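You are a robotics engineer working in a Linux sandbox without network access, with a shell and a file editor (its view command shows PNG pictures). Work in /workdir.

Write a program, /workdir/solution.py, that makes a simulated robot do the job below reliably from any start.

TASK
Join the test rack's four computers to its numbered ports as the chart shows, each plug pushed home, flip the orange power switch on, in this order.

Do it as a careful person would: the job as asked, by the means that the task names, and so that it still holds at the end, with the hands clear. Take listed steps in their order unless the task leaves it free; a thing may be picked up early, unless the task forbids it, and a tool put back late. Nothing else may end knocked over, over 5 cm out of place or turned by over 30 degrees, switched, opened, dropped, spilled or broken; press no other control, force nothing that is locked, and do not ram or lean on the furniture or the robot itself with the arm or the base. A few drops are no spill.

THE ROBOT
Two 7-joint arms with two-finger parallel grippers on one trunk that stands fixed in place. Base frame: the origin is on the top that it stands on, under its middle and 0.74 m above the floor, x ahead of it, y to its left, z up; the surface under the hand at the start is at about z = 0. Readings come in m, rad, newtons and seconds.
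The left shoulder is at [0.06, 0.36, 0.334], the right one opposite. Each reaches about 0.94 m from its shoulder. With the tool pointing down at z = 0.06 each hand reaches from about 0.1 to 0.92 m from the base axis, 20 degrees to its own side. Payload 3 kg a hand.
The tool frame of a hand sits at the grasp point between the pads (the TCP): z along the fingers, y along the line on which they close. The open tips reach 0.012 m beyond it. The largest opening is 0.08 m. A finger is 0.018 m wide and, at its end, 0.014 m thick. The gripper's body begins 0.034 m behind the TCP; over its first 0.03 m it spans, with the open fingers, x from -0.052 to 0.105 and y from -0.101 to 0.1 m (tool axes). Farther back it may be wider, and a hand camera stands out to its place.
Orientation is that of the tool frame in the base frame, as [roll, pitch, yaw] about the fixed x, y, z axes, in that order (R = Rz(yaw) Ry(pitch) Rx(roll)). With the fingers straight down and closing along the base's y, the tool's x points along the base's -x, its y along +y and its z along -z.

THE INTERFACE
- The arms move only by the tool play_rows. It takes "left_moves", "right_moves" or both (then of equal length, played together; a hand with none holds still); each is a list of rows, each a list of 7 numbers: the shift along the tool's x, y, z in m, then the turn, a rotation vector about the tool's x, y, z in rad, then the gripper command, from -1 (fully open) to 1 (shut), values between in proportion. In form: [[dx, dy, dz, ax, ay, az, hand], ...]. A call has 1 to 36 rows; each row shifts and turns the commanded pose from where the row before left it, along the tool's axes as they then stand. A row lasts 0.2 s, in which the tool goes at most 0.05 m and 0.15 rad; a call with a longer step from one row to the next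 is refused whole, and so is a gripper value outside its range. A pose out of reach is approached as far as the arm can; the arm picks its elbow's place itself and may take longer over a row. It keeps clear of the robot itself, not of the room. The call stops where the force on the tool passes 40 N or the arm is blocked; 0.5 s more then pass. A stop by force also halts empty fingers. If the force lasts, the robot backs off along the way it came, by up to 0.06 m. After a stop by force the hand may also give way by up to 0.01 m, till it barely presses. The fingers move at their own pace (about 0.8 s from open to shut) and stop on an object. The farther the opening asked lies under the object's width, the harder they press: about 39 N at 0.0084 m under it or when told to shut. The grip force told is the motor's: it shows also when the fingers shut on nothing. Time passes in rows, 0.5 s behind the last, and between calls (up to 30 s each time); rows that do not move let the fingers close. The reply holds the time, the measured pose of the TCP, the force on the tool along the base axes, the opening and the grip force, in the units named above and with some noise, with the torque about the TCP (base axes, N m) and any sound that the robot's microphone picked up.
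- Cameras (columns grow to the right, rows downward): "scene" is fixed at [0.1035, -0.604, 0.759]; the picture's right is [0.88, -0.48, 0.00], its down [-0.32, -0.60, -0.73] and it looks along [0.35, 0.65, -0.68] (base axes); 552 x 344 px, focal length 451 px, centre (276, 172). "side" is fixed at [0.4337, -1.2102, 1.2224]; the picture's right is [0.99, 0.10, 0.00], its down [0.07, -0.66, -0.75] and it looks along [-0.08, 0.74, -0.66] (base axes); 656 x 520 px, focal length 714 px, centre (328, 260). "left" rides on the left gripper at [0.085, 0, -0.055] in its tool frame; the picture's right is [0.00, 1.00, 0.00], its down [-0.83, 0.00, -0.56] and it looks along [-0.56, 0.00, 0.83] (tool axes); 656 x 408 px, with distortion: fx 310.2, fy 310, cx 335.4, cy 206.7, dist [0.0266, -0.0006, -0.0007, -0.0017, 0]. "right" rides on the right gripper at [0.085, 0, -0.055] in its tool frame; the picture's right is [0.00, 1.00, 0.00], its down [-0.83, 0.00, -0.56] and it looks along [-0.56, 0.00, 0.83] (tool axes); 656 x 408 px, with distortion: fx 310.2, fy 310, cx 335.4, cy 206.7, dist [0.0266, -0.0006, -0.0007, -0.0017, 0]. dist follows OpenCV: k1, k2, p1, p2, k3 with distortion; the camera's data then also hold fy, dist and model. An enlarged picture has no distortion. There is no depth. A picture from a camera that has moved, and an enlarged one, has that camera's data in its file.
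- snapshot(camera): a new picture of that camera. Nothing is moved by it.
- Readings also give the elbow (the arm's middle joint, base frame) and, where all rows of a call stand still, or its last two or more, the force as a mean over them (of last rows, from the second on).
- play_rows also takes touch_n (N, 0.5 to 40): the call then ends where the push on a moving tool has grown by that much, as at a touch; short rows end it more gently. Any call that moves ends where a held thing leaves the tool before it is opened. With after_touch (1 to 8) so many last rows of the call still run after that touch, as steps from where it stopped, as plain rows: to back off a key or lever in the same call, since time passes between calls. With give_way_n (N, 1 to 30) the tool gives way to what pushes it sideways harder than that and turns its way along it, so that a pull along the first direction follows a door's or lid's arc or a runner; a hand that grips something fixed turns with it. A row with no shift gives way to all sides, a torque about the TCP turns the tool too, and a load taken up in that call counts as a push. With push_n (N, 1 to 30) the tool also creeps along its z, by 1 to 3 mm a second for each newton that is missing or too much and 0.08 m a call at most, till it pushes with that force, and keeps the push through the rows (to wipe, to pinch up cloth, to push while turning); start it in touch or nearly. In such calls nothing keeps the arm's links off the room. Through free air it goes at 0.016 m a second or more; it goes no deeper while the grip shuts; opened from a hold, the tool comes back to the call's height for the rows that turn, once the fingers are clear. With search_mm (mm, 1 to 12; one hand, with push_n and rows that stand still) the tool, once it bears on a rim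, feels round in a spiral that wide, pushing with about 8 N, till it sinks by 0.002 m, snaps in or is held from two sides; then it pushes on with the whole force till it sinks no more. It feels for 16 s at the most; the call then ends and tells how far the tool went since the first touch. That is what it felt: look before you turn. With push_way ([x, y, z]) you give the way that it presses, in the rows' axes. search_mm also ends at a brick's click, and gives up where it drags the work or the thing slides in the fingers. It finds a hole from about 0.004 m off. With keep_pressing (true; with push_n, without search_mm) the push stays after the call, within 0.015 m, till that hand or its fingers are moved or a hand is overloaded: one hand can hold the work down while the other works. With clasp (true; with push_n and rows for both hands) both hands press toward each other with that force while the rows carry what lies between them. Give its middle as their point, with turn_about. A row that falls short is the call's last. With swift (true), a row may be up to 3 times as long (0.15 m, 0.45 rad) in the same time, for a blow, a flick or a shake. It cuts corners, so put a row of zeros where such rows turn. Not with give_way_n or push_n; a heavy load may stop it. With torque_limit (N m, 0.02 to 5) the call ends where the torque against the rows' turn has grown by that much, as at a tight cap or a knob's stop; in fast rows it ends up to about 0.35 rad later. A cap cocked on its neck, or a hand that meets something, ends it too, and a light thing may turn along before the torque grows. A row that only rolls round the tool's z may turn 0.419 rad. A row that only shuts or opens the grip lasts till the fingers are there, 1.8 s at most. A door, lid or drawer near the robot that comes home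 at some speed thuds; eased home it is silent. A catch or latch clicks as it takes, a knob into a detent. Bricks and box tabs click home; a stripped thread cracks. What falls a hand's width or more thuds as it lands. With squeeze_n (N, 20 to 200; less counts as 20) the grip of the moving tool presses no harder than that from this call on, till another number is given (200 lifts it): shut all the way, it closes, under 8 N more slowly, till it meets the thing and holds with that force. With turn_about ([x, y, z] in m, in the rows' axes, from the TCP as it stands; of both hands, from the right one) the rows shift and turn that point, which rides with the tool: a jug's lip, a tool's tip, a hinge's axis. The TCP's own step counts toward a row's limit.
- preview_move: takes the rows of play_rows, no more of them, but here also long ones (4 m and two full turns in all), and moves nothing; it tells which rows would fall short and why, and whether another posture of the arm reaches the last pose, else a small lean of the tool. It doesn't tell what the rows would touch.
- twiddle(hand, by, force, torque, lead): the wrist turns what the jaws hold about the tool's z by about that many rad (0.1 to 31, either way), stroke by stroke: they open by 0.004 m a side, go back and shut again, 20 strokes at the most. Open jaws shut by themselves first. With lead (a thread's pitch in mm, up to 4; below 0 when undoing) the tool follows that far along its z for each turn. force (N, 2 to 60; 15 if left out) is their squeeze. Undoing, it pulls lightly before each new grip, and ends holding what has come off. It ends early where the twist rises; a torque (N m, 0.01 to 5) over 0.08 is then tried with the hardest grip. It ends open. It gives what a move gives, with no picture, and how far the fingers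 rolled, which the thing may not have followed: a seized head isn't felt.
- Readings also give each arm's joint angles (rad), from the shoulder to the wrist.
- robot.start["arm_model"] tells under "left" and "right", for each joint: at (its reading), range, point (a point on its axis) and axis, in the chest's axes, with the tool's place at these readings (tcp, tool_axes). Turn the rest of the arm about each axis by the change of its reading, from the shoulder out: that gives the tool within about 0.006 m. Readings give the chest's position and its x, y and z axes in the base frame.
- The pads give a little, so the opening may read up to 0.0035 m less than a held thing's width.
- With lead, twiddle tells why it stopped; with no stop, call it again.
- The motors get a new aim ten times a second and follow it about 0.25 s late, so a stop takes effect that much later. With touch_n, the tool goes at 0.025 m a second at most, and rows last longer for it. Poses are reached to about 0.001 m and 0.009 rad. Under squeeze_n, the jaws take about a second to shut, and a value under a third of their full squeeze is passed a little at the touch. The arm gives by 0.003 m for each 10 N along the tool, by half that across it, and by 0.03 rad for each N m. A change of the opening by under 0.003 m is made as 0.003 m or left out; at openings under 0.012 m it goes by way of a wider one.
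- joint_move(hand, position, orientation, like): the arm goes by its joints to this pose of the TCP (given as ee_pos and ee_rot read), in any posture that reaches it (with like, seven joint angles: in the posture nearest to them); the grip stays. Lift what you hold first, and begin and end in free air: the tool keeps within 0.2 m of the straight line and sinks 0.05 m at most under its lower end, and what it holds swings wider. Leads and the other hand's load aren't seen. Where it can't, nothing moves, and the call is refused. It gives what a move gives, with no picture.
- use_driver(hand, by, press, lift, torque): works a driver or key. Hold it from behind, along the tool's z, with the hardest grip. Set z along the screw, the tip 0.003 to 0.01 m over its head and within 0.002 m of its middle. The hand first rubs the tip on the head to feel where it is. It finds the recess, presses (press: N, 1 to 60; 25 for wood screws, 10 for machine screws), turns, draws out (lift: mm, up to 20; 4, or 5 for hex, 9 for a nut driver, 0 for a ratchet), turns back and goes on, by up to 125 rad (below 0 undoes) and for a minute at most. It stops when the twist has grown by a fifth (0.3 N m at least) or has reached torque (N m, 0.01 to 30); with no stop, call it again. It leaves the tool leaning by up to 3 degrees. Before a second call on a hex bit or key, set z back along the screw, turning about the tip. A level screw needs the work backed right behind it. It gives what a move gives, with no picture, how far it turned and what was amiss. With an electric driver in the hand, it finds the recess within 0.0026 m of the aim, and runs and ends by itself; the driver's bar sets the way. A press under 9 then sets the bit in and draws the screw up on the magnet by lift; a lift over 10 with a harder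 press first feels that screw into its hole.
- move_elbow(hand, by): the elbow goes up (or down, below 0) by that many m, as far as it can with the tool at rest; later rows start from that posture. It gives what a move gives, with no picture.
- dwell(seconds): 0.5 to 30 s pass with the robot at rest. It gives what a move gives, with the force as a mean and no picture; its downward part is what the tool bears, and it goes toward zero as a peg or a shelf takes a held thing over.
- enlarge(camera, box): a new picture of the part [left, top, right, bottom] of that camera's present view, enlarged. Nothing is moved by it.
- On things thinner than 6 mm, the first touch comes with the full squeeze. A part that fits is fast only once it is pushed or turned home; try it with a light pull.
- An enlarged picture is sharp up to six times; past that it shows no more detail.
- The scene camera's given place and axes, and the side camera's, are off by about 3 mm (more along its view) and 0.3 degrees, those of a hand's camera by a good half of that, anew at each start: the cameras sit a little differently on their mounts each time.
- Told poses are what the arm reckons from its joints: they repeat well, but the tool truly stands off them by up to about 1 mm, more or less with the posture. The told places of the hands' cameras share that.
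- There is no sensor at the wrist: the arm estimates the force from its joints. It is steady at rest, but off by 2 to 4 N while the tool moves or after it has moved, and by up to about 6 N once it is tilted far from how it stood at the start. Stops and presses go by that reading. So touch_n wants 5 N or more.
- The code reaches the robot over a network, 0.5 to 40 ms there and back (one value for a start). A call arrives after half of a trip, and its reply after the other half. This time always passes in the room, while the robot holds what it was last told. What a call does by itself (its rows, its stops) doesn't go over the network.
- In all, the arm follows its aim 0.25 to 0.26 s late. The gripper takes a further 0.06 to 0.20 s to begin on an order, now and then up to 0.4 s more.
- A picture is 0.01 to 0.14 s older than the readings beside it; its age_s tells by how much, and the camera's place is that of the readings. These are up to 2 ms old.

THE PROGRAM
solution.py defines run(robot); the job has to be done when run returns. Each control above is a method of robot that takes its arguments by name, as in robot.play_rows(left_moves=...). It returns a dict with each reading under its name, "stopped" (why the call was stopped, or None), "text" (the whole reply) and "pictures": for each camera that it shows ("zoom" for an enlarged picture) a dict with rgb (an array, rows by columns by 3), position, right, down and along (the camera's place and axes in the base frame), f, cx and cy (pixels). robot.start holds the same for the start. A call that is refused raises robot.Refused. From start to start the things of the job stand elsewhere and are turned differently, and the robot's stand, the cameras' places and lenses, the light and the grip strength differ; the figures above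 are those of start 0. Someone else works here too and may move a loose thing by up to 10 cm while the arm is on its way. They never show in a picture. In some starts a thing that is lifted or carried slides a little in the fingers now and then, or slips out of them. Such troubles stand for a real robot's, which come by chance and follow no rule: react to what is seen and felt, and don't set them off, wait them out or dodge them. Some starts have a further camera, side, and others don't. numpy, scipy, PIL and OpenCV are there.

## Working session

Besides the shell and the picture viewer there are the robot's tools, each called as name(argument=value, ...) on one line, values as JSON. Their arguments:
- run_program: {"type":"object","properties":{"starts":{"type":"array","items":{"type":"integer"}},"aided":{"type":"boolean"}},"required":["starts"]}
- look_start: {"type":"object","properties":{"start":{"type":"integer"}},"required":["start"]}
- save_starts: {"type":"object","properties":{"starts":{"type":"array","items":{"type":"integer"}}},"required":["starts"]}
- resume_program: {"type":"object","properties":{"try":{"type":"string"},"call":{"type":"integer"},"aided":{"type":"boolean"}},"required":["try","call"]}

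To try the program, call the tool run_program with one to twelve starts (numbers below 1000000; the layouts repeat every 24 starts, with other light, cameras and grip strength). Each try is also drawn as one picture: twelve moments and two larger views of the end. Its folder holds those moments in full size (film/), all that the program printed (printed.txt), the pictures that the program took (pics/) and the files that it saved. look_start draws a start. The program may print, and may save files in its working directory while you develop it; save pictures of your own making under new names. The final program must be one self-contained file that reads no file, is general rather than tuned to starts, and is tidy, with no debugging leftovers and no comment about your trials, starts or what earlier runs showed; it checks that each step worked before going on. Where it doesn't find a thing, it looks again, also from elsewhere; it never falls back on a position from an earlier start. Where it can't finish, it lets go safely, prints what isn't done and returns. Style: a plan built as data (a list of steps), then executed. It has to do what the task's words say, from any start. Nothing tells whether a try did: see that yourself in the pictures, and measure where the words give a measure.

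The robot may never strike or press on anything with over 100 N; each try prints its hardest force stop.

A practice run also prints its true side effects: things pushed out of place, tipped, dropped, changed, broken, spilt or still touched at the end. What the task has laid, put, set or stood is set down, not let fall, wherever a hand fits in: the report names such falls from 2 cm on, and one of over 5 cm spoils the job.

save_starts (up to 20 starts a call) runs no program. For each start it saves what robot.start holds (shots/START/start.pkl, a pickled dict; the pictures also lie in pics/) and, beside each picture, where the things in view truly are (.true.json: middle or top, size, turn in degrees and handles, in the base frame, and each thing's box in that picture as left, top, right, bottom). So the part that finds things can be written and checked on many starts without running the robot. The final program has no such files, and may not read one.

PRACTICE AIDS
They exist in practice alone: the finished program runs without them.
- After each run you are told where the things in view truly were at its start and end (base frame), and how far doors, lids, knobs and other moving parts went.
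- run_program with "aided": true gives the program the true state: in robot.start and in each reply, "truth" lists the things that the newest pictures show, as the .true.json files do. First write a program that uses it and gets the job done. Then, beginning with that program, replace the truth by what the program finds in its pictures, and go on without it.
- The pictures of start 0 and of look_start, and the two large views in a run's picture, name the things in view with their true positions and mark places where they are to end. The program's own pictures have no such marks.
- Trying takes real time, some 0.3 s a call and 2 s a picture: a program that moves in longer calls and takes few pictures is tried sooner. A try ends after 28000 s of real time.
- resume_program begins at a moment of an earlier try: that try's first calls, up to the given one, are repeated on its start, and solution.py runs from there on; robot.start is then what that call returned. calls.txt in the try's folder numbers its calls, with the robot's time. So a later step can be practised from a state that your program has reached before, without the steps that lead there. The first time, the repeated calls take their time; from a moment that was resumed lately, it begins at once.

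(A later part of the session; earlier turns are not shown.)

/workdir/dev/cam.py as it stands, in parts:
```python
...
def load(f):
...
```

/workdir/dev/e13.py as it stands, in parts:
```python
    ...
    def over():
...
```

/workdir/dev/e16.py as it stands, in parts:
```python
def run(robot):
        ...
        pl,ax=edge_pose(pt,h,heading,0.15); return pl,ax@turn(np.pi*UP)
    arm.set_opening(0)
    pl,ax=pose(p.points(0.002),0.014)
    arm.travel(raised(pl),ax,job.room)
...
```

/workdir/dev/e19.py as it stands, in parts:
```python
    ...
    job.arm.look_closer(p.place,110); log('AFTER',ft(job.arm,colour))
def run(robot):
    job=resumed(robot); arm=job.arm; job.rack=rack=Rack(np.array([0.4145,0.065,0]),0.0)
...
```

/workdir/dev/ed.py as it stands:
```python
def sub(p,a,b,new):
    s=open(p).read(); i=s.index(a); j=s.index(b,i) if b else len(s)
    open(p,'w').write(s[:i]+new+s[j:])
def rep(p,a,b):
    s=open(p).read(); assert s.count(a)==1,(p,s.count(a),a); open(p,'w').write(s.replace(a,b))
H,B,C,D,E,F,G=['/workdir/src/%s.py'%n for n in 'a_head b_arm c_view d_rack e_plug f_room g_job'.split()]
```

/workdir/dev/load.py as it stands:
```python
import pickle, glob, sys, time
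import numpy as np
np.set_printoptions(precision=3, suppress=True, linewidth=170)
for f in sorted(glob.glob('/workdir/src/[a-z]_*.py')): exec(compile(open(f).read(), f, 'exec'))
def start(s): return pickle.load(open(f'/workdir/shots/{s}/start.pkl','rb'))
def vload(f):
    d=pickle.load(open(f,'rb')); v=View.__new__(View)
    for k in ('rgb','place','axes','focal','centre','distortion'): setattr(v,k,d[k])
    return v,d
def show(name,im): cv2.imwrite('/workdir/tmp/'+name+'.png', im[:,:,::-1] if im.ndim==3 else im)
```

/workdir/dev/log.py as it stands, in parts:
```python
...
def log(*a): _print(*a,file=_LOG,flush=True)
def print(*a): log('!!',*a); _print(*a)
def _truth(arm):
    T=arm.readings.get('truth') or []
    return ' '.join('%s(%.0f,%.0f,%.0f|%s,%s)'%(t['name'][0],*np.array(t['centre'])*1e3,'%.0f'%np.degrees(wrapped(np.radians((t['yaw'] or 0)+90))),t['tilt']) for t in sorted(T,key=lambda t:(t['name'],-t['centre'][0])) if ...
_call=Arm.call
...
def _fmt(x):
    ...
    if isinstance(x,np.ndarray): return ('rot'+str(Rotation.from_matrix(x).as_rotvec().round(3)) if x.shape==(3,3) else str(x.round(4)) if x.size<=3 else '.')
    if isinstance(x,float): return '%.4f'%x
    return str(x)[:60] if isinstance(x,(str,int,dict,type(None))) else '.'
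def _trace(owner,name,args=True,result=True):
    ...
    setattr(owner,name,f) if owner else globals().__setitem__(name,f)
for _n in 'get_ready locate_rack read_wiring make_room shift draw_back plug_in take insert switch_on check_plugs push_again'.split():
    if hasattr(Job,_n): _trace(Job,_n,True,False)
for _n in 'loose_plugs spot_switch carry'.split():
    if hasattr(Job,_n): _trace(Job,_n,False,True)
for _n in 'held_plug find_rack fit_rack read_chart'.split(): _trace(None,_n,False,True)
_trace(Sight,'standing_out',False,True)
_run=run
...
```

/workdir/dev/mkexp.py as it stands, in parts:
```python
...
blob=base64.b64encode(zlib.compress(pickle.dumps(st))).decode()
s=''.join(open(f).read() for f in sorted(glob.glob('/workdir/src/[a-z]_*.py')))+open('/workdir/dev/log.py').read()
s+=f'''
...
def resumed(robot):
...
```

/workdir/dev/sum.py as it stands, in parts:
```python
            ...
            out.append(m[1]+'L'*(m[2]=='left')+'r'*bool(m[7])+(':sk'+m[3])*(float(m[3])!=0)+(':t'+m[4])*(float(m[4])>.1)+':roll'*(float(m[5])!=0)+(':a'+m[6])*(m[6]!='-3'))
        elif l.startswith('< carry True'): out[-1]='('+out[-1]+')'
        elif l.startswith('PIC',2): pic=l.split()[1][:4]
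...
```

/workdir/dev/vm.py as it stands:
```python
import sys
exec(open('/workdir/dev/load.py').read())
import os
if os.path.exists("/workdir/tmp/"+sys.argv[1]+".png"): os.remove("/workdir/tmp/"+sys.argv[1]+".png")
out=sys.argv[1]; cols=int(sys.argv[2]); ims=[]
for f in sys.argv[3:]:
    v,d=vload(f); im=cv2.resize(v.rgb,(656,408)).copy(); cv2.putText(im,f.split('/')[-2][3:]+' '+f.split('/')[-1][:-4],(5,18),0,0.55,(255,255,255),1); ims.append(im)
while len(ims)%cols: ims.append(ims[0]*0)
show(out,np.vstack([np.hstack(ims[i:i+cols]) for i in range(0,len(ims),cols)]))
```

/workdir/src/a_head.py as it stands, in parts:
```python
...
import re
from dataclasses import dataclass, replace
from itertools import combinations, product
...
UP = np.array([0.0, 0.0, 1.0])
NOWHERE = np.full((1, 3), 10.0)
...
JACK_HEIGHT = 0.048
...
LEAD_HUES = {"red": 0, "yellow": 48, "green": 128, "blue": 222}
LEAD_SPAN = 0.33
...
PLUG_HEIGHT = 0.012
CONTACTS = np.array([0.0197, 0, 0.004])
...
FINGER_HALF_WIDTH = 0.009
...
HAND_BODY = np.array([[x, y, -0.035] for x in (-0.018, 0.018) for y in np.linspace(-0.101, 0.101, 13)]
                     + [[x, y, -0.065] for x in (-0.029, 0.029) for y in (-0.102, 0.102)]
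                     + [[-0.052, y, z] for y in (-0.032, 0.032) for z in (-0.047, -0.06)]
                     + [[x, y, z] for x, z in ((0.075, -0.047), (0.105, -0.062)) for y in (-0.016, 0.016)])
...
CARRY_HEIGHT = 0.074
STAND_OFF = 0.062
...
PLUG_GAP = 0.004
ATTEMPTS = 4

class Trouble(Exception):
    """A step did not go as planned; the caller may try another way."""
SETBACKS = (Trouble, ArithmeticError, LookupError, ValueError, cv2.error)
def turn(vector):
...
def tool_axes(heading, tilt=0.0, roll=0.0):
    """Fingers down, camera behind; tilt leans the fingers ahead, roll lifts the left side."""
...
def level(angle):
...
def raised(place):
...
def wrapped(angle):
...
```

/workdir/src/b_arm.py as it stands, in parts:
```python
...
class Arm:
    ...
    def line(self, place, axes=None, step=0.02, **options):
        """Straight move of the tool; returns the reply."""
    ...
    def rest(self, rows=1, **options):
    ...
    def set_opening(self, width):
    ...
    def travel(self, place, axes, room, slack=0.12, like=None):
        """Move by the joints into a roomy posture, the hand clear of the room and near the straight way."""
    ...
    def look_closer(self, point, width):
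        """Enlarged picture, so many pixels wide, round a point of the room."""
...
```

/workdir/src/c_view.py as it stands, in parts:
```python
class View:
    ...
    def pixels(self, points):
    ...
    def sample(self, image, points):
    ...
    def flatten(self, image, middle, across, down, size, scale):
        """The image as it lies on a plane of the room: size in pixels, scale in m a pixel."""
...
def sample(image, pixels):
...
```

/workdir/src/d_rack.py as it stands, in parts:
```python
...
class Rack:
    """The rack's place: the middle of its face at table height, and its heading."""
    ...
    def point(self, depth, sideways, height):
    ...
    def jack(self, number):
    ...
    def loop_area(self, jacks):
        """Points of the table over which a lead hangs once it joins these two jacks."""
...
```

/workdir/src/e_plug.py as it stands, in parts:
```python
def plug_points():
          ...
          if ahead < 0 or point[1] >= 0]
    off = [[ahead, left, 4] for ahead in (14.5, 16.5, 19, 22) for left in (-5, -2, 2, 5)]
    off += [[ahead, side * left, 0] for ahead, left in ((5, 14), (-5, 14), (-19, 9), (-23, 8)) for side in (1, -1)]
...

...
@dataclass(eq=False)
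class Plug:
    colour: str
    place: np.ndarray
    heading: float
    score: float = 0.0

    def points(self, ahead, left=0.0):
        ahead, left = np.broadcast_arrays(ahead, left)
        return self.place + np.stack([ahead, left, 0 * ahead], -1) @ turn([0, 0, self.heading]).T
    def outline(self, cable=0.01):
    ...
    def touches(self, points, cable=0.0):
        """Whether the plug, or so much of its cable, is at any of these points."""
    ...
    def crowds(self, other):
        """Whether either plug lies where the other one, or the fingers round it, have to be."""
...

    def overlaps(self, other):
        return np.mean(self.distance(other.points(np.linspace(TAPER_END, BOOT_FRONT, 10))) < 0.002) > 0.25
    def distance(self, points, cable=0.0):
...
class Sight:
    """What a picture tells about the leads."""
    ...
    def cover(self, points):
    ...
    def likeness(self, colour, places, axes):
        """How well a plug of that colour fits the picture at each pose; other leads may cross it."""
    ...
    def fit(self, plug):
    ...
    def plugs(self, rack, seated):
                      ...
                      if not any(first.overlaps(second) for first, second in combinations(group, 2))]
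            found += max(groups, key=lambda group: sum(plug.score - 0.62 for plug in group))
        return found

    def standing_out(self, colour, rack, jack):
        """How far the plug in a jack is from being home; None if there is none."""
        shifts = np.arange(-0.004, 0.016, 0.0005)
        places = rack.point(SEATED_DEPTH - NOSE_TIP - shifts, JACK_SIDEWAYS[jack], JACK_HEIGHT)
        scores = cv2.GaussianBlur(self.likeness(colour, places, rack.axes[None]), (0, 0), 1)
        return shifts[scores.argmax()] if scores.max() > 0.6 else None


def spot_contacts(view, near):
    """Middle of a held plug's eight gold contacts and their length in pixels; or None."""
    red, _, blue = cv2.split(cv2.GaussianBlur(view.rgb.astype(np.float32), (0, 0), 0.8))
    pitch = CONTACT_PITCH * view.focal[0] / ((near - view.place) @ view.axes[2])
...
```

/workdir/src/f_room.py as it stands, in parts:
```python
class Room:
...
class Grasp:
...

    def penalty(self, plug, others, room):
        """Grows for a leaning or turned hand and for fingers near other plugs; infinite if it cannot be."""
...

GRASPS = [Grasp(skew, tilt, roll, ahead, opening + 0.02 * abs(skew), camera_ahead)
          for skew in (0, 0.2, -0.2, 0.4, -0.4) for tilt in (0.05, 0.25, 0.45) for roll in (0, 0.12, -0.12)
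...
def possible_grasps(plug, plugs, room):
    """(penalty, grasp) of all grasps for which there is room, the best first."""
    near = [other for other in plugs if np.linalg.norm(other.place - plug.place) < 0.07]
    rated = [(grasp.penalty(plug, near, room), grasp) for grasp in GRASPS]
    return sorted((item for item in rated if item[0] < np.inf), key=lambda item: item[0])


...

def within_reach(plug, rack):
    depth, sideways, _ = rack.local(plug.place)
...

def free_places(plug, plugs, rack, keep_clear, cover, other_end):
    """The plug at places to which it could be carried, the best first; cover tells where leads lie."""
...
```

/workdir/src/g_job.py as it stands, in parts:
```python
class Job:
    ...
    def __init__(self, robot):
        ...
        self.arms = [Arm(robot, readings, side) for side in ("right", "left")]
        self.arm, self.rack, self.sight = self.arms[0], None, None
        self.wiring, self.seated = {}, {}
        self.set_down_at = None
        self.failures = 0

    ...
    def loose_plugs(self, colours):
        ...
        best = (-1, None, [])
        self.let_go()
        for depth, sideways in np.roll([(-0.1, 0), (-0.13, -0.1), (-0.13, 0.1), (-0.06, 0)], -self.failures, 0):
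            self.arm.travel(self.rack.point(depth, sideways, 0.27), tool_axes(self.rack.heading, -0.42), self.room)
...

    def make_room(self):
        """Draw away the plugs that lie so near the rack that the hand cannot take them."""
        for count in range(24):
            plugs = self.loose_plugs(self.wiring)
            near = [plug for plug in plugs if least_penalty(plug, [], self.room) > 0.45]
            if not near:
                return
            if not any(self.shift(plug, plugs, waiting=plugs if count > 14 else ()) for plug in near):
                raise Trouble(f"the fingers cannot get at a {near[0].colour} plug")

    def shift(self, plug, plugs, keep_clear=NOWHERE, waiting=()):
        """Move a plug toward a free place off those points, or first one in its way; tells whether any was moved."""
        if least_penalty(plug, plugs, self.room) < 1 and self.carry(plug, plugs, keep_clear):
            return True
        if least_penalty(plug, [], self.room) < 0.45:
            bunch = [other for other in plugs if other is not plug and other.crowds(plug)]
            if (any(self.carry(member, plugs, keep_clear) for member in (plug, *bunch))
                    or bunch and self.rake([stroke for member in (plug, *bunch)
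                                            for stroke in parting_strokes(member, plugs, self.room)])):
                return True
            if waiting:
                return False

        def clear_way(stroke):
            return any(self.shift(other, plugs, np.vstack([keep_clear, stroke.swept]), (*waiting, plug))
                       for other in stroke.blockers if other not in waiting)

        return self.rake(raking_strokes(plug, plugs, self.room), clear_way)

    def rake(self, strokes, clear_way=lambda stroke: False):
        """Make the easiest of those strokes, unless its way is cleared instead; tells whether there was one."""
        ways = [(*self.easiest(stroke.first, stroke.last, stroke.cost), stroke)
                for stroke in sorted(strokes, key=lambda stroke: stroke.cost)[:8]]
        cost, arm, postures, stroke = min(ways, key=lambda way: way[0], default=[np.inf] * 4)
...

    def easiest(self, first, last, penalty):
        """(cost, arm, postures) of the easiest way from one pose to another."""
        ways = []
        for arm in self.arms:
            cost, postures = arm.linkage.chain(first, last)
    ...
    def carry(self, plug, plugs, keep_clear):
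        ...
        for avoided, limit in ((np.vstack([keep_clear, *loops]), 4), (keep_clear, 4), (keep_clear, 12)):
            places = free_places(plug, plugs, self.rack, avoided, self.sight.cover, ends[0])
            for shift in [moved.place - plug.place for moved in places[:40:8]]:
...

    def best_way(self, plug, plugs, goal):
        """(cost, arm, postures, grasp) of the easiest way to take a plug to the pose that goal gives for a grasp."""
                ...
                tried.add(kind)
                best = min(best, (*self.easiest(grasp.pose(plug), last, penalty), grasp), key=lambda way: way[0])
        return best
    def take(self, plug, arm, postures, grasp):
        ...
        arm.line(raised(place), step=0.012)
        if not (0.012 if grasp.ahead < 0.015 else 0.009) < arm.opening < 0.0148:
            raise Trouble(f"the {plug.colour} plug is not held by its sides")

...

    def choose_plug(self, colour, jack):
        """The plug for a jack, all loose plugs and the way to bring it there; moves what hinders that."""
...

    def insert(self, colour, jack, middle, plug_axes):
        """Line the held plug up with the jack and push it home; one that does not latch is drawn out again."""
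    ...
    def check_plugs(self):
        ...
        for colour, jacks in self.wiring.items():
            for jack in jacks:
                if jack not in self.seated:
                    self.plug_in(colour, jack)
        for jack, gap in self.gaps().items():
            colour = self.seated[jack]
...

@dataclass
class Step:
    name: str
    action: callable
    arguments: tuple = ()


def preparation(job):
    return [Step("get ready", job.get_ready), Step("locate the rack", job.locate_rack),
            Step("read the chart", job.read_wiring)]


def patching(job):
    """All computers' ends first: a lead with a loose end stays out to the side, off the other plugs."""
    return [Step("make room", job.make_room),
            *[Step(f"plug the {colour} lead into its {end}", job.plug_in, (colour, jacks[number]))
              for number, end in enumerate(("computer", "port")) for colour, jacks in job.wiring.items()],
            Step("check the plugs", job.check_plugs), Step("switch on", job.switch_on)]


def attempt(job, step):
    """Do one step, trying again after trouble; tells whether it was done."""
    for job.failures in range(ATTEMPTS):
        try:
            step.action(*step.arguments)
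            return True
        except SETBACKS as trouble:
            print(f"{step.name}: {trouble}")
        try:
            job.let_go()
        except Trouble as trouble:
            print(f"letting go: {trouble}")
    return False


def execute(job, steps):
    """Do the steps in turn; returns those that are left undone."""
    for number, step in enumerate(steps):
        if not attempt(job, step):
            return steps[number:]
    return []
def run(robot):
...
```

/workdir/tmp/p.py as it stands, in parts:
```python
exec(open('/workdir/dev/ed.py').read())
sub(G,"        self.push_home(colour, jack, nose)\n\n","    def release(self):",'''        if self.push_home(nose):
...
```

View /workdir/tmp/m.png

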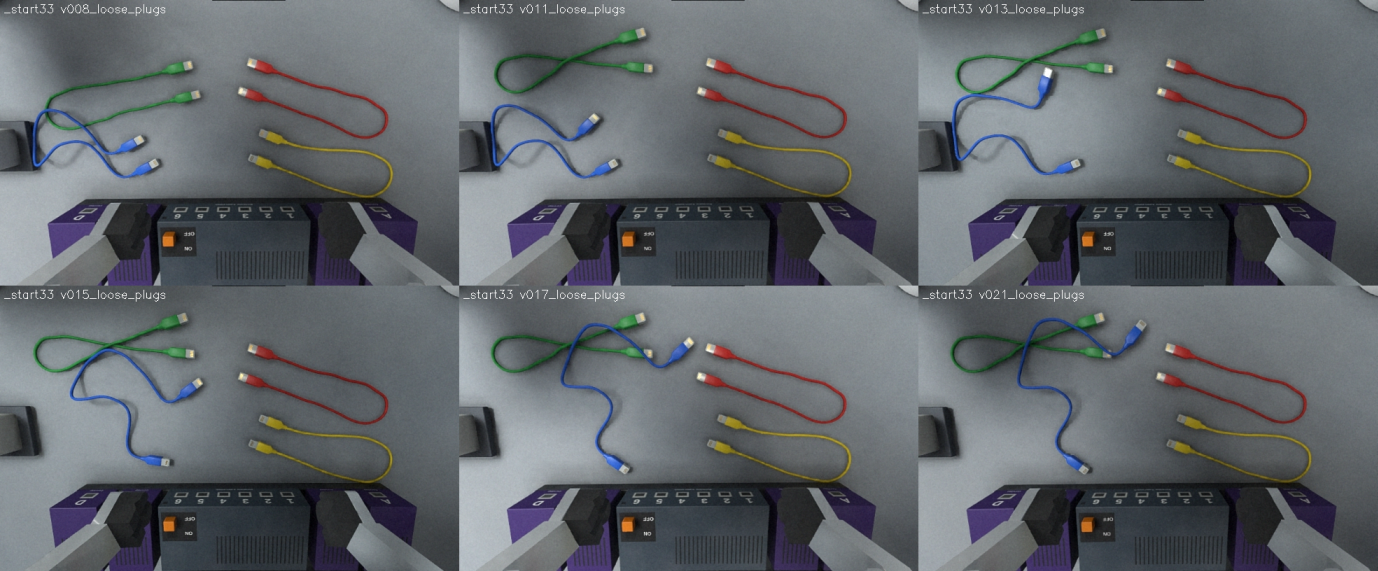

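```bash
cd /workdir; cp -r src tmp/src_v1; cat > tmp/p1.py <<'E'
exec(open('/workdir/dev/ed.py').read())
rep(H,"from dataclasses import dataclass, replace","from dataclasses import dataclass, field, replace")
rep(H,"ATTEMPTS = 4","ON_EDGE_WIDTH = 0.012\nATTEMPTS = 5")
# ---- plugs
rep(E,"for left in (-5, -2, 2, 5)]","for left in (-5, -1, 1, 5)]")
rep(E,'''class Plug:
    colour: str
    place: np.ndarray
    heading: float
    score: float = 0.0
''','''class Plug:
    """A loose plug, how well it fits the picture, and points of the table on which other leads lie."""
    colour: str
    place: np.ndarray
    heading: float
    score: float = 0.0
    cables: np.ndarray = field(default_factory=NOWHERE.copy)
''')
rep(E,'''    def overlaps(self, other):''','''    def beside(self, other):
        """How far the other plug lies to the left, across the mean of both headings."""
        return (other.place - self.place) @ level(self.heading + wrapped(other.heading - self.heading) / 2 + np.pi / 2)

    def overlaps(self, other):''')
rep(E,'''            found += max(groups, key=lambda group: sum(plug.score - 0.62 for plug in group))
        return found
''','''            found += max(groups, key=lambda group: sum(plug.score - 0.62 for plug in group))
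        leads = table[self.cover(table) > 0.5]
        for plug in found:
            itself = (plug.distance(leads, 0.03) < 0.005) & (self.view.sample(self.colours[plug.colour], leads) > 0.3)
            plug.cables = leads[~itself]
        return found

    def lies_on_top(self, first, second):
        """Whether the lead runs unbroken from one of its plugs to the other, so that none lies across it."""
        lead = np.pad(self.colours[first.colour] > 0.3, 1, constant_values=True)
        parts = cv2.connectedComponents(lead.astype(np.uint8))[1][1:-1, 1:-1]
        (left, top), (right, bottom) = self.view.pixels([first.place, second.place]).round().astype(int)
        return parts[top, left] == parts[bottom, right] > 0
''')
rep(E,'''def spot_contacts(view, near):''','''def shows_gold(view, middle, axes):
    """Whether the picture has the warm colour of contacts on a plug's nose."""
    return gold(view, middle, axes) > 0.01

def gold(view, middle, axes):
    nose = view.flatten(view.rgb.astype(np.float32), middle + axes @ CONTACTS, axes[:, 1], axes[:, 0], (88, 24), 2.5e-4)
    red, _, blue = cv2.split(cv2.GaussianBlur(nose, (0, 0), 2))
    warmth = (red - blue) / (red + blue + 10)
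    warmth -= np.percentile(warmth, 30)
    return np.mean((0.04 < warmth) & (warmth < 0.35))


def spot_contacts(view, near):''')
# ---- room
sub(F,'''    def penalty(self, plug, others, room):''','''GRASPS = [''','''    def snags(self, plug):
        """How many points of other leads lie where the fingers come down and close."""
        ahead, left, _ = abs((plug.cables - plug.points(self.ahead)) @ turn([0, 0, plug.heading + self.skew])).T
        return np.sum((ahead < FINGER_HALF_WIDTH + 0.001) & (left < self.opening / 2 + 0.008))

    def penalty(self, plug, others, room):
        """Grows for a leaning or turned hand and for fingers near other leads; infinite if it cannot be."""
        gap, clear = self.margins(plug, others, room)
        if gap < 0.002 or clear < 0.003:
            return np.inf
        return (16 * self.skew ** 2 + 4 * (self.tilt - 0.1) ** 2 + 4 * abs(self.roll) + 0.7 * self.camera_ahead
                + 100 * abs(self.ahead + 0.003) + 100 * max(0, 0.025 - self.opening)
                + 300 * max(0, PLUG_GAP - gap) + 200 * max(0, 0.006 - clear) + min(4, 0.3 * self.snags(plug)))


''')
rep(F,'''    rated = [(grasp.penalty(plug, near, room), grasp) for grasp in GRASPS]''','''    cables = plug.cables[plug.distance(plug.cables) < 0.04]
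    rated = [(grasp.penalty(replace(plug, cables=cables), [other for other in near if other is not plug], room), grasp)
             for grasp in GRASPS]''')
rep(F,'''    near = [other for other in plugs if np.linalg.norm(other.place - plug.place) < 0.07]
    cables = plug.cables[plug.distance(plug.cables) < 0.04]
    rated = [(grasp.penalty(replace(plug, cables=cables), [other for other in near if other is not plug], room), grasp)
             for grasp in GRASPS]''','''    near = [other for other in plugs if other is not plug and np.linalg.norm(other.place - plug.place) < 0.07]
    plug = replace(plug, cables=plug.cables[plug.distance(plug.cables) < 0.04])
    rated = [(grasp.penalty(plug, near, room), grasp) for grasp in GRASPS]''')
rep(F,'''def within_reach(plug, rack):''','''def near_rack(plug, room):
    """Whether the hand is too wide to take the plug where it lies, even with nothing else about."""
    return least_penalty(replace(plug, cables=NOWHERE), [], room) > 0.45


def within_reach(plug, rack):''')
sub(F,"def free_places(","@dataclass\nclass Stroke",'''def passes(plug, moved, other):
    """Whether moving a plug takes it up to or across one that lies alongside."""
    before = plug.beside(other)
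    return np.cos(other.heading - plug.heading) > 0 and np.sign(before) * moved.beside(other) < min(0.025, abs(before))


def free_places(plug, plugs, rack, keep_clear, other_end):
    """The plug at places off those points to which it could be carried, the best first."""
    others, rated = [other for other in plugs if other is not plug], []
    for ahead, left in product(np.arange(-0.06, 0.15, 0.008), np.arange(-0.12, 0.125, 0.008)):
        moved = replace(plug, place=plug.points(ahead, left))
        if (within_reach(moved, rack) and np.linalg.norm(moved.place - other_end) < LEAD_SPAN
                and not moved.touches(keep_clear, 0.02)
                and not any(moved.crowds(other) for other in others if np.linalg.norm(other.place - moved.place) < 0.07)):
            passed = [other.colour for other in others if passes(plug, moved, other)]
            if plug.colour not in passed:
                rated.append((np.hypot(ahead, left) + max(0, -ahead) + 0.15 * moved.touches(keep_clear, 0.11)
                              + 0.06 * len(passed) + 0.008 * np.sum(moved.distance(plug.cables) < 0.014), moved))
    return [moved for _, moved in sorted(rated, key=lambda item: item[0])]


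def open_spot(plug, plugs, rack):
    """A place before the middle of the rack, far from other plugs, at which to turn a plug over."""
    def merit(spot):
        gaps = [other.distance(spot, 0.05) for other in plugs if other is not plug]
        return min([0.05, *gaps]) - 0.1 * np.linalg.norm(spot - plug.place)

    spots = [rack.point(depth, sideways, 0) for depth in (-0.125, -0.15) for sideways in np.linspace(-0.1, 0.06, 9)]
    return max((spot for spot in spots if -0.03 < spot[1] < 0.11), key=merit)


def rolled_pose(spot, heading, grasp, roll, gap):
    """Pose of a hand over a spot, rolled so, with its body that far from the table."""
    axes = grasp.axes(heading, roll)
    return np.r_[spot[:2], gap - (HAND_BODY @ axes.T)[:, 2].min()], axes


''')
# ---- job
rep(G,'''        self.arm, self.rack, self.sight = self.arms[0], None, None
        self.wiring, self.seated = {}, {}
        self.set_down_at = None
''','''        self.arm, self.rack, self.sight = self.arms[0], None, None
        self.wiring, self.seated = {}, {}
        self.set_down_at, self.carried_to = None, []
''')
sub(G,"    def make_room(self):","    def rake(self",'''    def make_room(self):
        """Draw away the plugs that lie so near the rack that the hand cannot take them."""
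        for _ in range(20):
            plugs = self.loose_plugs(self.wiring)
            near = [plug for plug in plugs if near_rack(plug, self.room)]
            if not near:
                return
            if not any(self.shift(plug, plugs) for plug in near):
                raise Trouble(f"the fingers cannot get at a {near[0].colour} plug")

    def shift(self, plug, plugs, keep_clear=NOWHERE, waiting=()):
        """Move a plug toward a free place off those points, or first one in its way; tells whether any was moved."""
        if least_penalty(plug, plugs, self.room) < 1 and self.carry(plug, plugs, keep_clear):
            return True
        if not near_rack(plug, self.room):
            bunch = [other for other in plugs if other is not plug and other.crowds(plug)]
            if (any(self.carry(member, plugs, keep_clear) for member in (plug, *bunch))
                    or bunch and self.rake([stroke for member in (plug, *bunch)
                                            for stroke in parting_strokes(member, plugs, self.room)])):
                return True
            if waiting:
                return False

        def clear_way(stroke):
            return any(self.shift(other, plugs, np.vstack([keep_clear, stroke.swept]), (*waiting, plug))
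                       for other in stroke.blockers if other not in waiting and not self.just_carried(other))

        return self.rake(raking_strokes(plug, plugs, self.room), clear_way)

    def just_carried(self, plug):
        return any(np.linalg.norm(plug.place - place) < 0.025 for place in self.carried_to)

''')
rep(G,'''    def easiest(self, first, last, penalty):
        """(cost, arm, postures) of the easiest way from one pose to another."""
        ways = []
        for arm in self.arms:''','''    def easiest(self, first, last, penalty, arms=None):
        """(cost, arm, postures) of the easiest way from one pose to another."""
        ways = []
        for arm in arms or self.arms:''')
rep(G,'''        arm.set_opening(0)
        arm.travel(raised(first + 0.02 * back)''','''        self.carried_to = []
        arm.set_opening(0)
        arm.travel(raised(first + 0.02 * back)''')
rep(G,"free_places(plug, plugs, self.rack, avoided, self.sight.cover, ends[0])","free_places(plug, plugs, self.rack, avoided, ends[0])")
rep(G,'''                    self.let_go()
                    return True''','''                    self.carried_to.append(plug.place + shift)
                    self.let_go()
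                    return True''')
rep(G,"def best_way(self, plug, plugs, goal):","def best_way(self, plug, plugs, goal, arms=None):")
rep(G,"                best = min(best, (*self.easiest(grasp.pose(plug), last, penalty), grasp), key=lambda way: way[0])",
      "                best = min(best, (*self.easiest(grasp.pose(plug), last, penalty, arms), grasp), key=lambda way: way[0])")
rep(G,'''        if not (0.012 if grasp.ahead < 0.015 else 0.009) < arm.opening < 0.0148:
            raise Trouble(f"the {plug.colour} plug is not held by its sides")''','''        if not 0.006 < arm.opening < 0.017:
            raise Trouble(f"the {plug.colour} plug is not held well")''')
sub(G,"    def choose_plug(","    def insert(self",'''    def end_for(self, colour, jack, plugs):
        """The loose plug that can go to a jack without crossing its lead's other end."""
        own = [plug for plug in plugs if plug.colour == colour]
        if not own:
            raise Trouble(f"no loose {colour} plug is to be seen")
        return own[-1] if (own[0].beside(own[-1]) > 0) == (jack == min(self.wiring[colour])) else own[0]

    def way_to(self, jack, plug, plugs):
        return self.best_way(plug, plugs, lambda grasp: (
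            self.hand_at(jack, grasp, -0.015, 0.058) if grasp.serves_to_plug_in else None))

    def choose_plug(self, colour, jack):
        """The plug for a jack, all loose plugs and the way to bring it there; moves what hinders that."""
        loop, self.carried_to = self.rack.loop_area(self.wiring[colour]), []
        for count in range(8):
            plugs = self.loose_plugs([colour])
            plug = self.end_for(colour, jack, plugs)
            if colour in self.seated.values() and not self.failures and count < 3 and any(
                    self.carry(other, plugs, loop) for other in plugs
                    if other.colour != colour and other.touches(loop) and not self.just_carried(other)
                    and least_penalty(other, plugs, self.room) < 1):
                continue
            if self.failures == 3 and count == 0 and self.rake(raking_strokes(plug, plugs, self.room)):
                continue
            cost, *way = self.way_to(jack, plug, plugs)
            hard = cost > 4.5 + 2 * len(self.carried_to) or self.failures == 2 and count == 0
            if not (hard and self.shift(plug, plugs, plug.outline())):
                if cost == np.inf:
                    break
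                return plug, plugs, way
        raise Trouble(f"the hand cannot take a {colour} plug")

    def plug_in_early(self, colour, jack):
        """Plug in an end that lies ready, unless that disturbs other leads or bars the way to a plug."""
        plugs = self.loose_plugs(self.wiring)
        own, plug = [plug for plug in plugs if plug.colour == colour], self.end_for(colour, jack, plugs)
        room, lane = Room(self.rack, [*self.seated, jack]), self.rack.jack(jack) - 0.05 * self.rack.inward
        barred = any(other.distance(lane) < 0.03 or not any(raking_strokes(other, [], room))
                     for other in plugs if other is not plug and near_rack(other, room))
        if len(own) == 2 and self.sight.lies_on_top(*own) and not barred and not self.failures:
            cost, *way = self.way_to(jack, plug, plugs)
            if cost < 4.5:
                self.bring(jack, plug, plugs, way)

    def plug_in(self, colour, jack):
        for _ in range(6):
            if jack not in self.seated:
                self.bring(jack, *self.choose_plug(colour, jack))
        if jack not in self.seated:
            raise Trouble(f"the {colour} plug does not come to lie with its contacts up")

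    def bring(self, jack, plug, plugs, way):
        """Take a plug to its jack and insert it; one whose contacts are not on top is turned over instead."""
        arm, postures, grasp = way
        self.take(plug, *way)
        above_plug = self.set_down_at[0][2] - PLUG_HEIGHT / 2
        if arm.opening > ON_EDGE_WIDTH:
            arm.travel(*self.hand_at(jack, grasp, -STAND_OFF, CARRY_HEIGHT), self.room, slack=0.015, like=postures[1])
            arm.line(*self.hand_at(jack, grasp, -STAND_OFF, JACK_HEIGHT + above_plug))
            arm.rest()
            middle = arm.place + (0.008 * np.sin(grasp.tilt) - grasp.ahead) * self.rack.inward - above_plug * UP
            view = arm.look_closer(middle, 300)
            held = held_plug(view, plug.colour, middle, self.rack.axes)
            if held is None or arm.opening < 0.011 or abs(held[0][2] - middle[2]) > 0.008:
                raise Trouble(f"the {plug.colour} plug does not sit in the fingers as it should")
            if shows_gold(view, *held):
                return self.insert(plug.colour, jack, *held)
        spot = open_spot(plug, plugs, self.rack)
        self.set_down_at = spot + self.set_down_at[0][2] * UP, grasp.axes(self.rack.heading)
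        self.turn_over(plug.colour, spot)

    def turn_over(self, colour, spot):
        """Set the held plug down on a spot, see where its contacts face, and roll it a quarter turn."""
        plugs = self.loose_plugs([colour])
        plug = min(plugs, key=lambda plug: (plug.colour != colour, np.linalg.norm(plug.place - spot)))
        sense, heading = self.contacts_side(plug), self.rack.heading
        cost, arm, postures, grasp = self.best_way(plug, plugs, lambda grasp: (
            (raised(spot), grasp.axes(heading)) if grasp.ahead < 0.005 else None), [self.arms[sense > 0]])
        if cost == np.inf:
            raise Trouble(f"the {colour} plug cannot be turned over")
        self.take(plug, arm, postures, grasp)
        arm.travel(raised(spot), grasp.axes(heading), self.room, slack=0.015, like=postures[1])
        for roll, gap in ((0.5, 0.05), (0.9, 0.035), (1.35, 0.03), (0.95, 0.03), (0.62, 0.025)):
            arm.line(*rolled_pose(spot, heading, grasp, sense * roll, gap))
        arm.line(arm.aim - 0.015 * UP, step=0.005, touch_n=8)
        self.set_down_at = None
        arm.set_opening(0.026)
        arm.line(arm.aim - 0.02 * arm.aim_axes[:, 2] + 0.03 * UP)
        arm.line(arm.aim + 0.02 * UP, grasp.axes(heading))

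    def contacts_side(self, plug):
        """Look at one flank of a plug's nose: 1 if its contacts face left, else -1."""
        arm, poses = self.arm, []
        for side, heading in product((1, -1), (plug.heading, plug.heading + np.pi)):
            pose = plug.points(CONTACTS[0], 0.13 * side) + 0.055 * level(heading) + 0.12 * UP, tool_axes(heading, -0.42)
            poses.append((min((cost for cost, _ in arm.linkage.postures(*pose)), default=np.inf), side, pose))
        _, side, pose = min(poses, key=lambda item: item[0])
        arm.travel(*pose, self.room)
        view = arm.look_closer(plug.place, 180)
        return side if shows_gold(view, Sight(view).fit(plug).place - 0.003 * UP, turn(plug.heading * UP)) else -side

''')
rep(G,'''            for jack in jacks:
                if jack not in self.seated:
                    self.plug_in(colour, jack)
''','''            for jack in jacks:
                self.plug_in(colour, jack)
''')
sub(G,"@dataclass\nclass Step:","def run(robot)",'''@dataclass
class Step:
    name: str
    action: callable
    arguments: tuple = ()
    can_wait: bool = False


def preparation(job):
    return [Step("get ready", job.get_ready), Step("locate the rack", job.locate_rack),
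            Step("read the chart", job.read_wiring)]


def patching(job):
    """All computers' ends first: a lead with a loose end stays out to the side, off the other plugs."""
    ends = [Step(f"plug the {colour} lead into its {end}", job.plug_in, (colour, jacks[number]))
            for number, end in enumerate(("computer", "port")) for colour, jacks in job.wiring.items()]
    early = [replace(step, action=job.plug_in_early) for step in reversed(ends[2:4])]
    first_round = [replace(step, can_wait=True) for step in (*early, Step("make room", job.make_room), *ends)]
    return [*first_round, *ends, Step("check the plugs", job.check_plugs), Step("switch on", job.switch_on)]


def attempt(job, step):
    """Do one step, trying again after trouble; tells whether it was done."""
    for job.failures in range(ATTEMPTS):
        try:
            step.action(*step.arguments)
            return True
        except SETBACKS as trouble:
            print(f"{step.name}: {trouble}")
        try:
            job.let_go()
        except Trouble as trouble:
            print(f"letting go: {trouble}")
    return False


def execute(job, steps):
    """Do the steps in turn; returns those that are left undone."""
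    for number, step in enumerate(steps):
        if not attempt(job, step) and not step.can_wait:
            return steps[number:]
    return []


''')
E
python tmp/p1.py && cat > dev/t_gold.py <<'E'
exec(open('/workdir/dev/load.py').read())
import re
rows=[]
for f in sorted(glob.glob('/workdir/runs/0[12][1-9]_*/v*_plug_in.pkl')+glob.glob('/workdir/runs/0*/v*_bring.pkl')):
    v,d=vload(f)
    if 'rack' not in d or not d['rack']: continue
    rack=Rack(*d['rack']); mid=d['args'][0]; s=Sight(v)
    col=max(LEAD_HUES,key=lambda c:s.likeness(c,mid[None],rack.axes[None])[0])
    sc=spot_contacts(v,mid+rack.axes@CONTACTS); h=held_plug(v,col,mid,rack.axes)
    rows.append((gold(v,*h) if h else -1,gold(v,mid,rack.axes),sc is not None,(h[0][2]-mid[2])*1e3 if h else 0,col,f[14:]))
rows.sort(); print(len(rows),'no stripes',sum(not r[2] for r in rows))
for r in rows[:12]+rows[-2:]: print('%.3f %.3f %s dz%.1f %s %s'%r)
print(np.sort([r[3] for r in rows]).round(1))
E
OMP_NUM_THREADS=1 python dev/t_gold.py
```

```text
93 no stripes 0
0.266 0.172 True dz-0.3 red 021_start33/v057_plug_in.pkl
0.273 0.237 True dz-0.0 yellow 018_start4/v040_plug_in.pkl
0.275 0.220 True dz0.1 yellow 017_start14/v031_plug_in.pkl
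0.289 0.286 True dz-0.1 yellow 021_start32/v021_plug_in.pkl
0.299 0.276 True dz0.4 red 021_start31/v051_plug_in.pkl
0.299 0.315 True dz0.1 red 018_start4/v049_plug_in.pkl
0.304 0.273 True dz0.0 yellow 017_start4/v035_plug_in.pkl
0.306 0.321 True dz0.4 red 021_start26/v045_plug_in.pkl
0.309 0.217 True dz2.2 red 018_start17/v054_plug_in.pkl
0.310 0.262 True dz0.4 red 021_start25/v052_plug_in.pkl
0.313 0.294 True dz0.2 red 018_start6/v041_plug_in.pkl
0.314 0.225 True dz0.1 yellow 021_start29/v021_plug_in.pkl
0.583 0.498 True dz-0.0 green 021_start29/v027_plug_in.pkl
0.602 0.418 True dz0.0 blue 017_start14/v020_plug_in.pkl
[-0.4 -0.3 -0.1 -0.1 -0.1 -0.  -0.  -0.  -0.  -0.   0.   0.   0.   0.   0.1  0.1  0.1  0.1  0.1  0.1  0.1  0.1  0.1  0.1  0.1  0.1  0.1  0.1  0.1  0.2  0.2  0.2  0.2
  0.2  0.2  0.2  0.2  0.2  0.2  0.2  0.3  0.3  0.3  0.3  0.3  0.3  0.3  0.3  0.3  0.3  0.4  0.4  0.4  0.4  0.4  0.4  0.4  0.4  0.4  0.4  0.4  0.4  0.4  0.4  0.4  0.4
  0.4  0.4  0.4  0.4  0.5  0.5  0.5  0.5  0.5  0.5  0.5  0.5  0.6  0.6  0.6  0.6  0.6  0.6  0.6  0.6  0.6  0.7  0.7  0.7  2.2 12.9 20. ]
```

```bash
cd /workdir; python - <<'E'
exec(open('/workdir/dev/ed.py').read())
rep(E,"axes) > 0.01\n","axes) > 0.07\n")
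L='/workdir/dev/log.py'
rep(L,"check_plugs push_again'","check_plugs push_again plug_in_early turn_over'")
rep(L,"'loose_plugs spot_switch carry'","'loose_plugs spot_switch carry contacts_side'")
rep(L,"'held_plug find_rack fit_rack read_chart'","'held_plug find_rack fit_rack read_chart gold'")
rep(L,"_trace(Sight,'standing_out',False,True)","_trace(Sight,'standing_out',False,True); _trace(Sight,'lies_on_top',False,True)")
rep(L,"if isinstance(x,float): return '%.4f'%x","if isinstance(x,float): return '%.4f'%x\n    if isinstance(x,np.bool_): return str(x)")
rep(L,"""'%s(%.0f,%.0f,%.0f|%s,%s)'%(t['name'][0],*np.array(t['centre'])*1e3,'%.0f'%np.degrees(wrapped(np.radians((t['yaw'] or 0)+90))),t['tilt'])""","""'%s(%.0f,%.0f,%.0f|%s,%s)'%(t['name'][0],*np.array(t['centre'])*1e3,'%.0f'%np.degrees(wrapped(np.radians((t['yaw'] or 0)+90))),t['tilt'])""")
S='/workdir/dev/sum.py'
rep(S,"        elif l.startswith('< carry True')","        elif l.startswith('> turn_over'): out.append('TURN@'+pic)\n        elif l.startswith('< contacts_side'): out.append('side'+l.split()[-1])\n        elif l.startswith('> make_room'): out.append('|')\n        elif l.startswith('< carry True')")
E
cat > dev/e20.py <<'E'
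def run(robot):
    job=resumed(robot); arm=job.arm; job.rack=rack=Rack(np.array([0.4145,0.065,0]),0.0)
    job.seated={1:'yellow',8:'blue',9:'green',0:'red'}
    job.wiring={'yellow':(1,2),'blue':(8,7),'green':(9,4),'red':(0,6)}
    print(execute(job,patching(job)[7:11]))
E
python dev/mkexp.py dev/e20.py 0
```

```text
(no output)
```

resume_program(try="018_start0", call=272, aided=true)

```text
start 0: the program ran to its end; ended at 880 s after 345 calls; force stops 0; side effects: none; picture: runs/030_start0/film.png
truly, at the start (base frame, m): red patch lead middle [0.223, 0.264, 0.003]; red plug middle [0.197, 0.14, 0.006], turned 176.0 degrees; red plug middle [0.24, 0.135, 0.006], turned 179.0 degrees; yellow patch lead middle [0.282, 0.273, 0.004]; yellow plug middle [0.336, 0.154, 0.006], turned -146.0 degrees; yellow plug middle [0.37, 0.183, 0.006], turned -150.0 degrees; green patch lead middle [0.185, -0.142, 0.003]; green plug middle [0.184, -0.013, 0.006], turned -9.0 degrees; green plug middle [0.227, -0.021, 0.006], turned -9.0 degrees; blue patch lead middle [0.27, -0.153, 0.003]; blue plug middle [0.297, -0.027, 0.006], turned -22.0 degrees; blue plug middle [0.338, -0.044, 0.006], turned -22.0 degrees; orange power switch middle [0.436, -0.021, 0.089], slid to 0.0 (shut 0.0, open 0.016); patch chart middle [0.644, -0.033, 0.187], turned -91.0 degrees; air station hood middle [0.325, -0.32, 0.032], turned -90.0 degrees; scrap tray middle [0.44, -0.412, 0.011], turned -90.0 degrees
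truly, at the end (base frame, m): red patch lead middle [0.3, 0.146, 0.04]; red plug middle [0.405, 0.017, 0.048], turned -90.0 degrees; red plug middle [0.404, 0.281, 0.048], turned -89.0 degrees; yellow patch lead middle [0.29, 0.166, 0.02]; yellow plug middle [0.256, 0.037, 0.008], turned -59.0 degrees; yellow plug middle [0.404, 0.211, 0.048], turned -91.0 degrees; green patch lead middle [0.293, -0.035, 0.03]; green plug middle [0.404, 0.081, 0.048], turned -90.0 degrees; green plug middle [0.404, -0.151, 0.048], turned -90.0 degrees; blue patch lead middle [0.281, -0.05, 0.025]; blue plug middle [0.404, -0.015, 0.049], turned -90.0 degrees; blue plug middle [0.404, -0.081, 0.048], turned -90.0 degrees; orange power switch middle [0.436, -0.021, 0.089], slid to 0.0 (shut 0.0, open 0.016); patch chart middle [0.644, -0.033, 0.187], turned -91.0 degrees; air station hood middle [0.325, -0.32, 0.032], turned -90.0 degrees; air station base middle [0.325, -0.32, 0.024], turned -90.0 degrees
truly, parts that move: orange power switch slides from 0 (shut) to 16 (open) mm: 0 at the start, 0 to 0 on the way, 0 at the end
plug the yellow lead into its port: the yellow plug does not sit in the fingers as it should
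plug the yellow lead into its port: the yellow plug does not sit in the fingers as it should
plug the yellow lead into its port: the yellow plug does not sit in the fingers as it should
plug the yellow lead into its port: the yellow plug does not sit in the fingers as it should
plug the yellow lead into its port: the yellow plug does not sit in the fingers as it should
[]
```

```bash
cd /workdir; R=$(ls -d runs/* | tail -1); python dev/sum.py $R; cut -c1-150 $R/log.txt | grep -E "^(< gold|< contacts|!)"; ls $R/*.pkl | xargs -n1 basename | tr '\n' ' '
```

```text
030_start0 yr TURN@v001 <thud> side1 yL y TURN@v006 side1 yL:roll y@none 
   !!v012 plug the yellow lead into its port: the yellow plug does not sit in the fingers as it should
   y@none 
   !!v015 plug the yellow lead into its port: the yellow plug does not sit in the fingers as it should
   (y) y@none 
   !!v020 plug the yellow lead into its port: the yellow plug does not sit in the fingers as it should
   [s] y@none 
   !!v024 plug the yellow lead into its port: the yellow plug does not sit in the fingers as it should
   y@none 
   !!v027 plug the yellow lead into its port: the yellow plug does not sit in the fingers as it should
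   (g) b <ok> (y) g <ok> (y) rr:t0.25 <ok> 
   !!v042 []
  
< gold 0.2216
< contacts_side 1
< gold 0.3509
< contacts_side 1
!! plug the yellow lead into its port: the yellow plug does not sit in the fingers as it should
!! plug the yellow lead into its port: the yellow plug does not sit in the fingers as it should
!! plug the yellow lead into its port: the yellow plug does not sit in the fingers as it should
!! plug the yellow lead into its port: the yellow plug does not sit in the fingers as it should
!! plug the yellow lead into its port: the yellow plug does not sit in the fingers as it should
< gold 0.4962
< gold 0.3561
< gold 0.3987
!! []
v000_loose_plugs.pkl v001_take.pkl v002_loose_plugs.pkl v003_contacts_side.pkl v004_take.pkl v005_loose_plugs.pkl v006_take.pkl v007_loose_plugs.pkl v008_contacts_side.pkl v009_take.pkl v010_loose_plugs.pkl v011_take.pkl v012_bring.pkl v013_loose_plugs.pkl v014_take.pkl v015_bring.pkl v016_loose_plugs.pkl v017_take.pkl v018_loose_plugs.pkl v019_take.pkl v020_bring.pkl v021_loose_plugs.pkl v022_loose_plugs.pkl v023_take.pkl v024_bring.pkl v025_loose_plugs.pkl v026_take.pkl v027_bring.pkl v028_loose_plugs.pkl v029_take.pkl v030_loose_plugs.pkl v031_take.pkl v032_bring.pkl v033_loose_plugs.pkl v034_take.pkl v035_loose_plugs.pkl v036_take.pkl v037_bring.pkl v038_loose_plugs.pkl v039_take.pkl v040_loose_plugs.pkl v041_take.pkl v042_bring.pkl 
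```

```bash
cd /workdir; R=runs/030_start0; python dev/vm.py m 3 $R/v00[2357]*.pkl $R/v008*.pkl $R/v01[025]*.pkl $R/v038*.pkl; python -c "
import cv2
m=cv2.imread('/workdir/tmp/m.png'); cv2.imwrite('/workdir/tmp/m.png',cv2.resize(m,None,fx=.7,fy=.7,interpolation=cv2.INTER_AREA))"; grep -B7 -A3 thud $R/log.txt | cut -c1-200; grep -E "^  [0-9]+ . play.* w1[0-9]\.[0-9]" $R/log.txt | awk '{print $1,$(NF)}' | awk '!s[$2]++' | head -12 | tr '\n' ';'
```

```text
> turn_over yellow [0.2895 0.105  0.    ]
  430 r play_ 296.0 132.8 73.6 F -0 -2 -1 w11.1  
  433 r joint 289.8 105.3 74.1 F 1 -0 1 w11.1 [0.8, 0.4, 0.3, 2.3, -0.3, 0.4, -1.8] 
  434 r play_ 289.1 104.7 38.3 F 2 -2 2 w11.1  
  436 r play_ 289.3 105.1 17.1 F 0 -2 3 w11.1  
  437 r play_ 289.3 105.1 17.1 F 0 -2 3 w19.2  
  439 r play_ 290.2 105.2 74.6 F 2 -2 -2 w19.2  
  443 r joint 314.7 65.1 269.8 F 3 -0 1 w19.1 [0.3, 0.1, 0.6, 2.1, 0.3, 1.2, 0.8]  heard: thud
  444 r play_ 314.8 65.0 269.7 F 3 0 1 w79.6  
  PIC v002_loose_plugs b(404,-81,48|0,89) b(269,22,6|72,90) g(404,-151,49|0,88) g(184,-13,6|89,90) r(404,281,48|0,90) r(162,101,6|-100,90) y(404,211,48|0,90) y(317,110,7|137,90)
< loose_plugs [y(317,110|-50|0.95) b(269,21|73|0.96) g(185,-14|90|0.94) r(162,100|-100|0.95)]
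428 w11.1;437 w19.2;509 w19.4;567 w16.8;575 w16.9;685 w10.7;690 TOUCH;690 w18.7;706 w16.4;735 w13.1;770 snap;771 w18.1;
```

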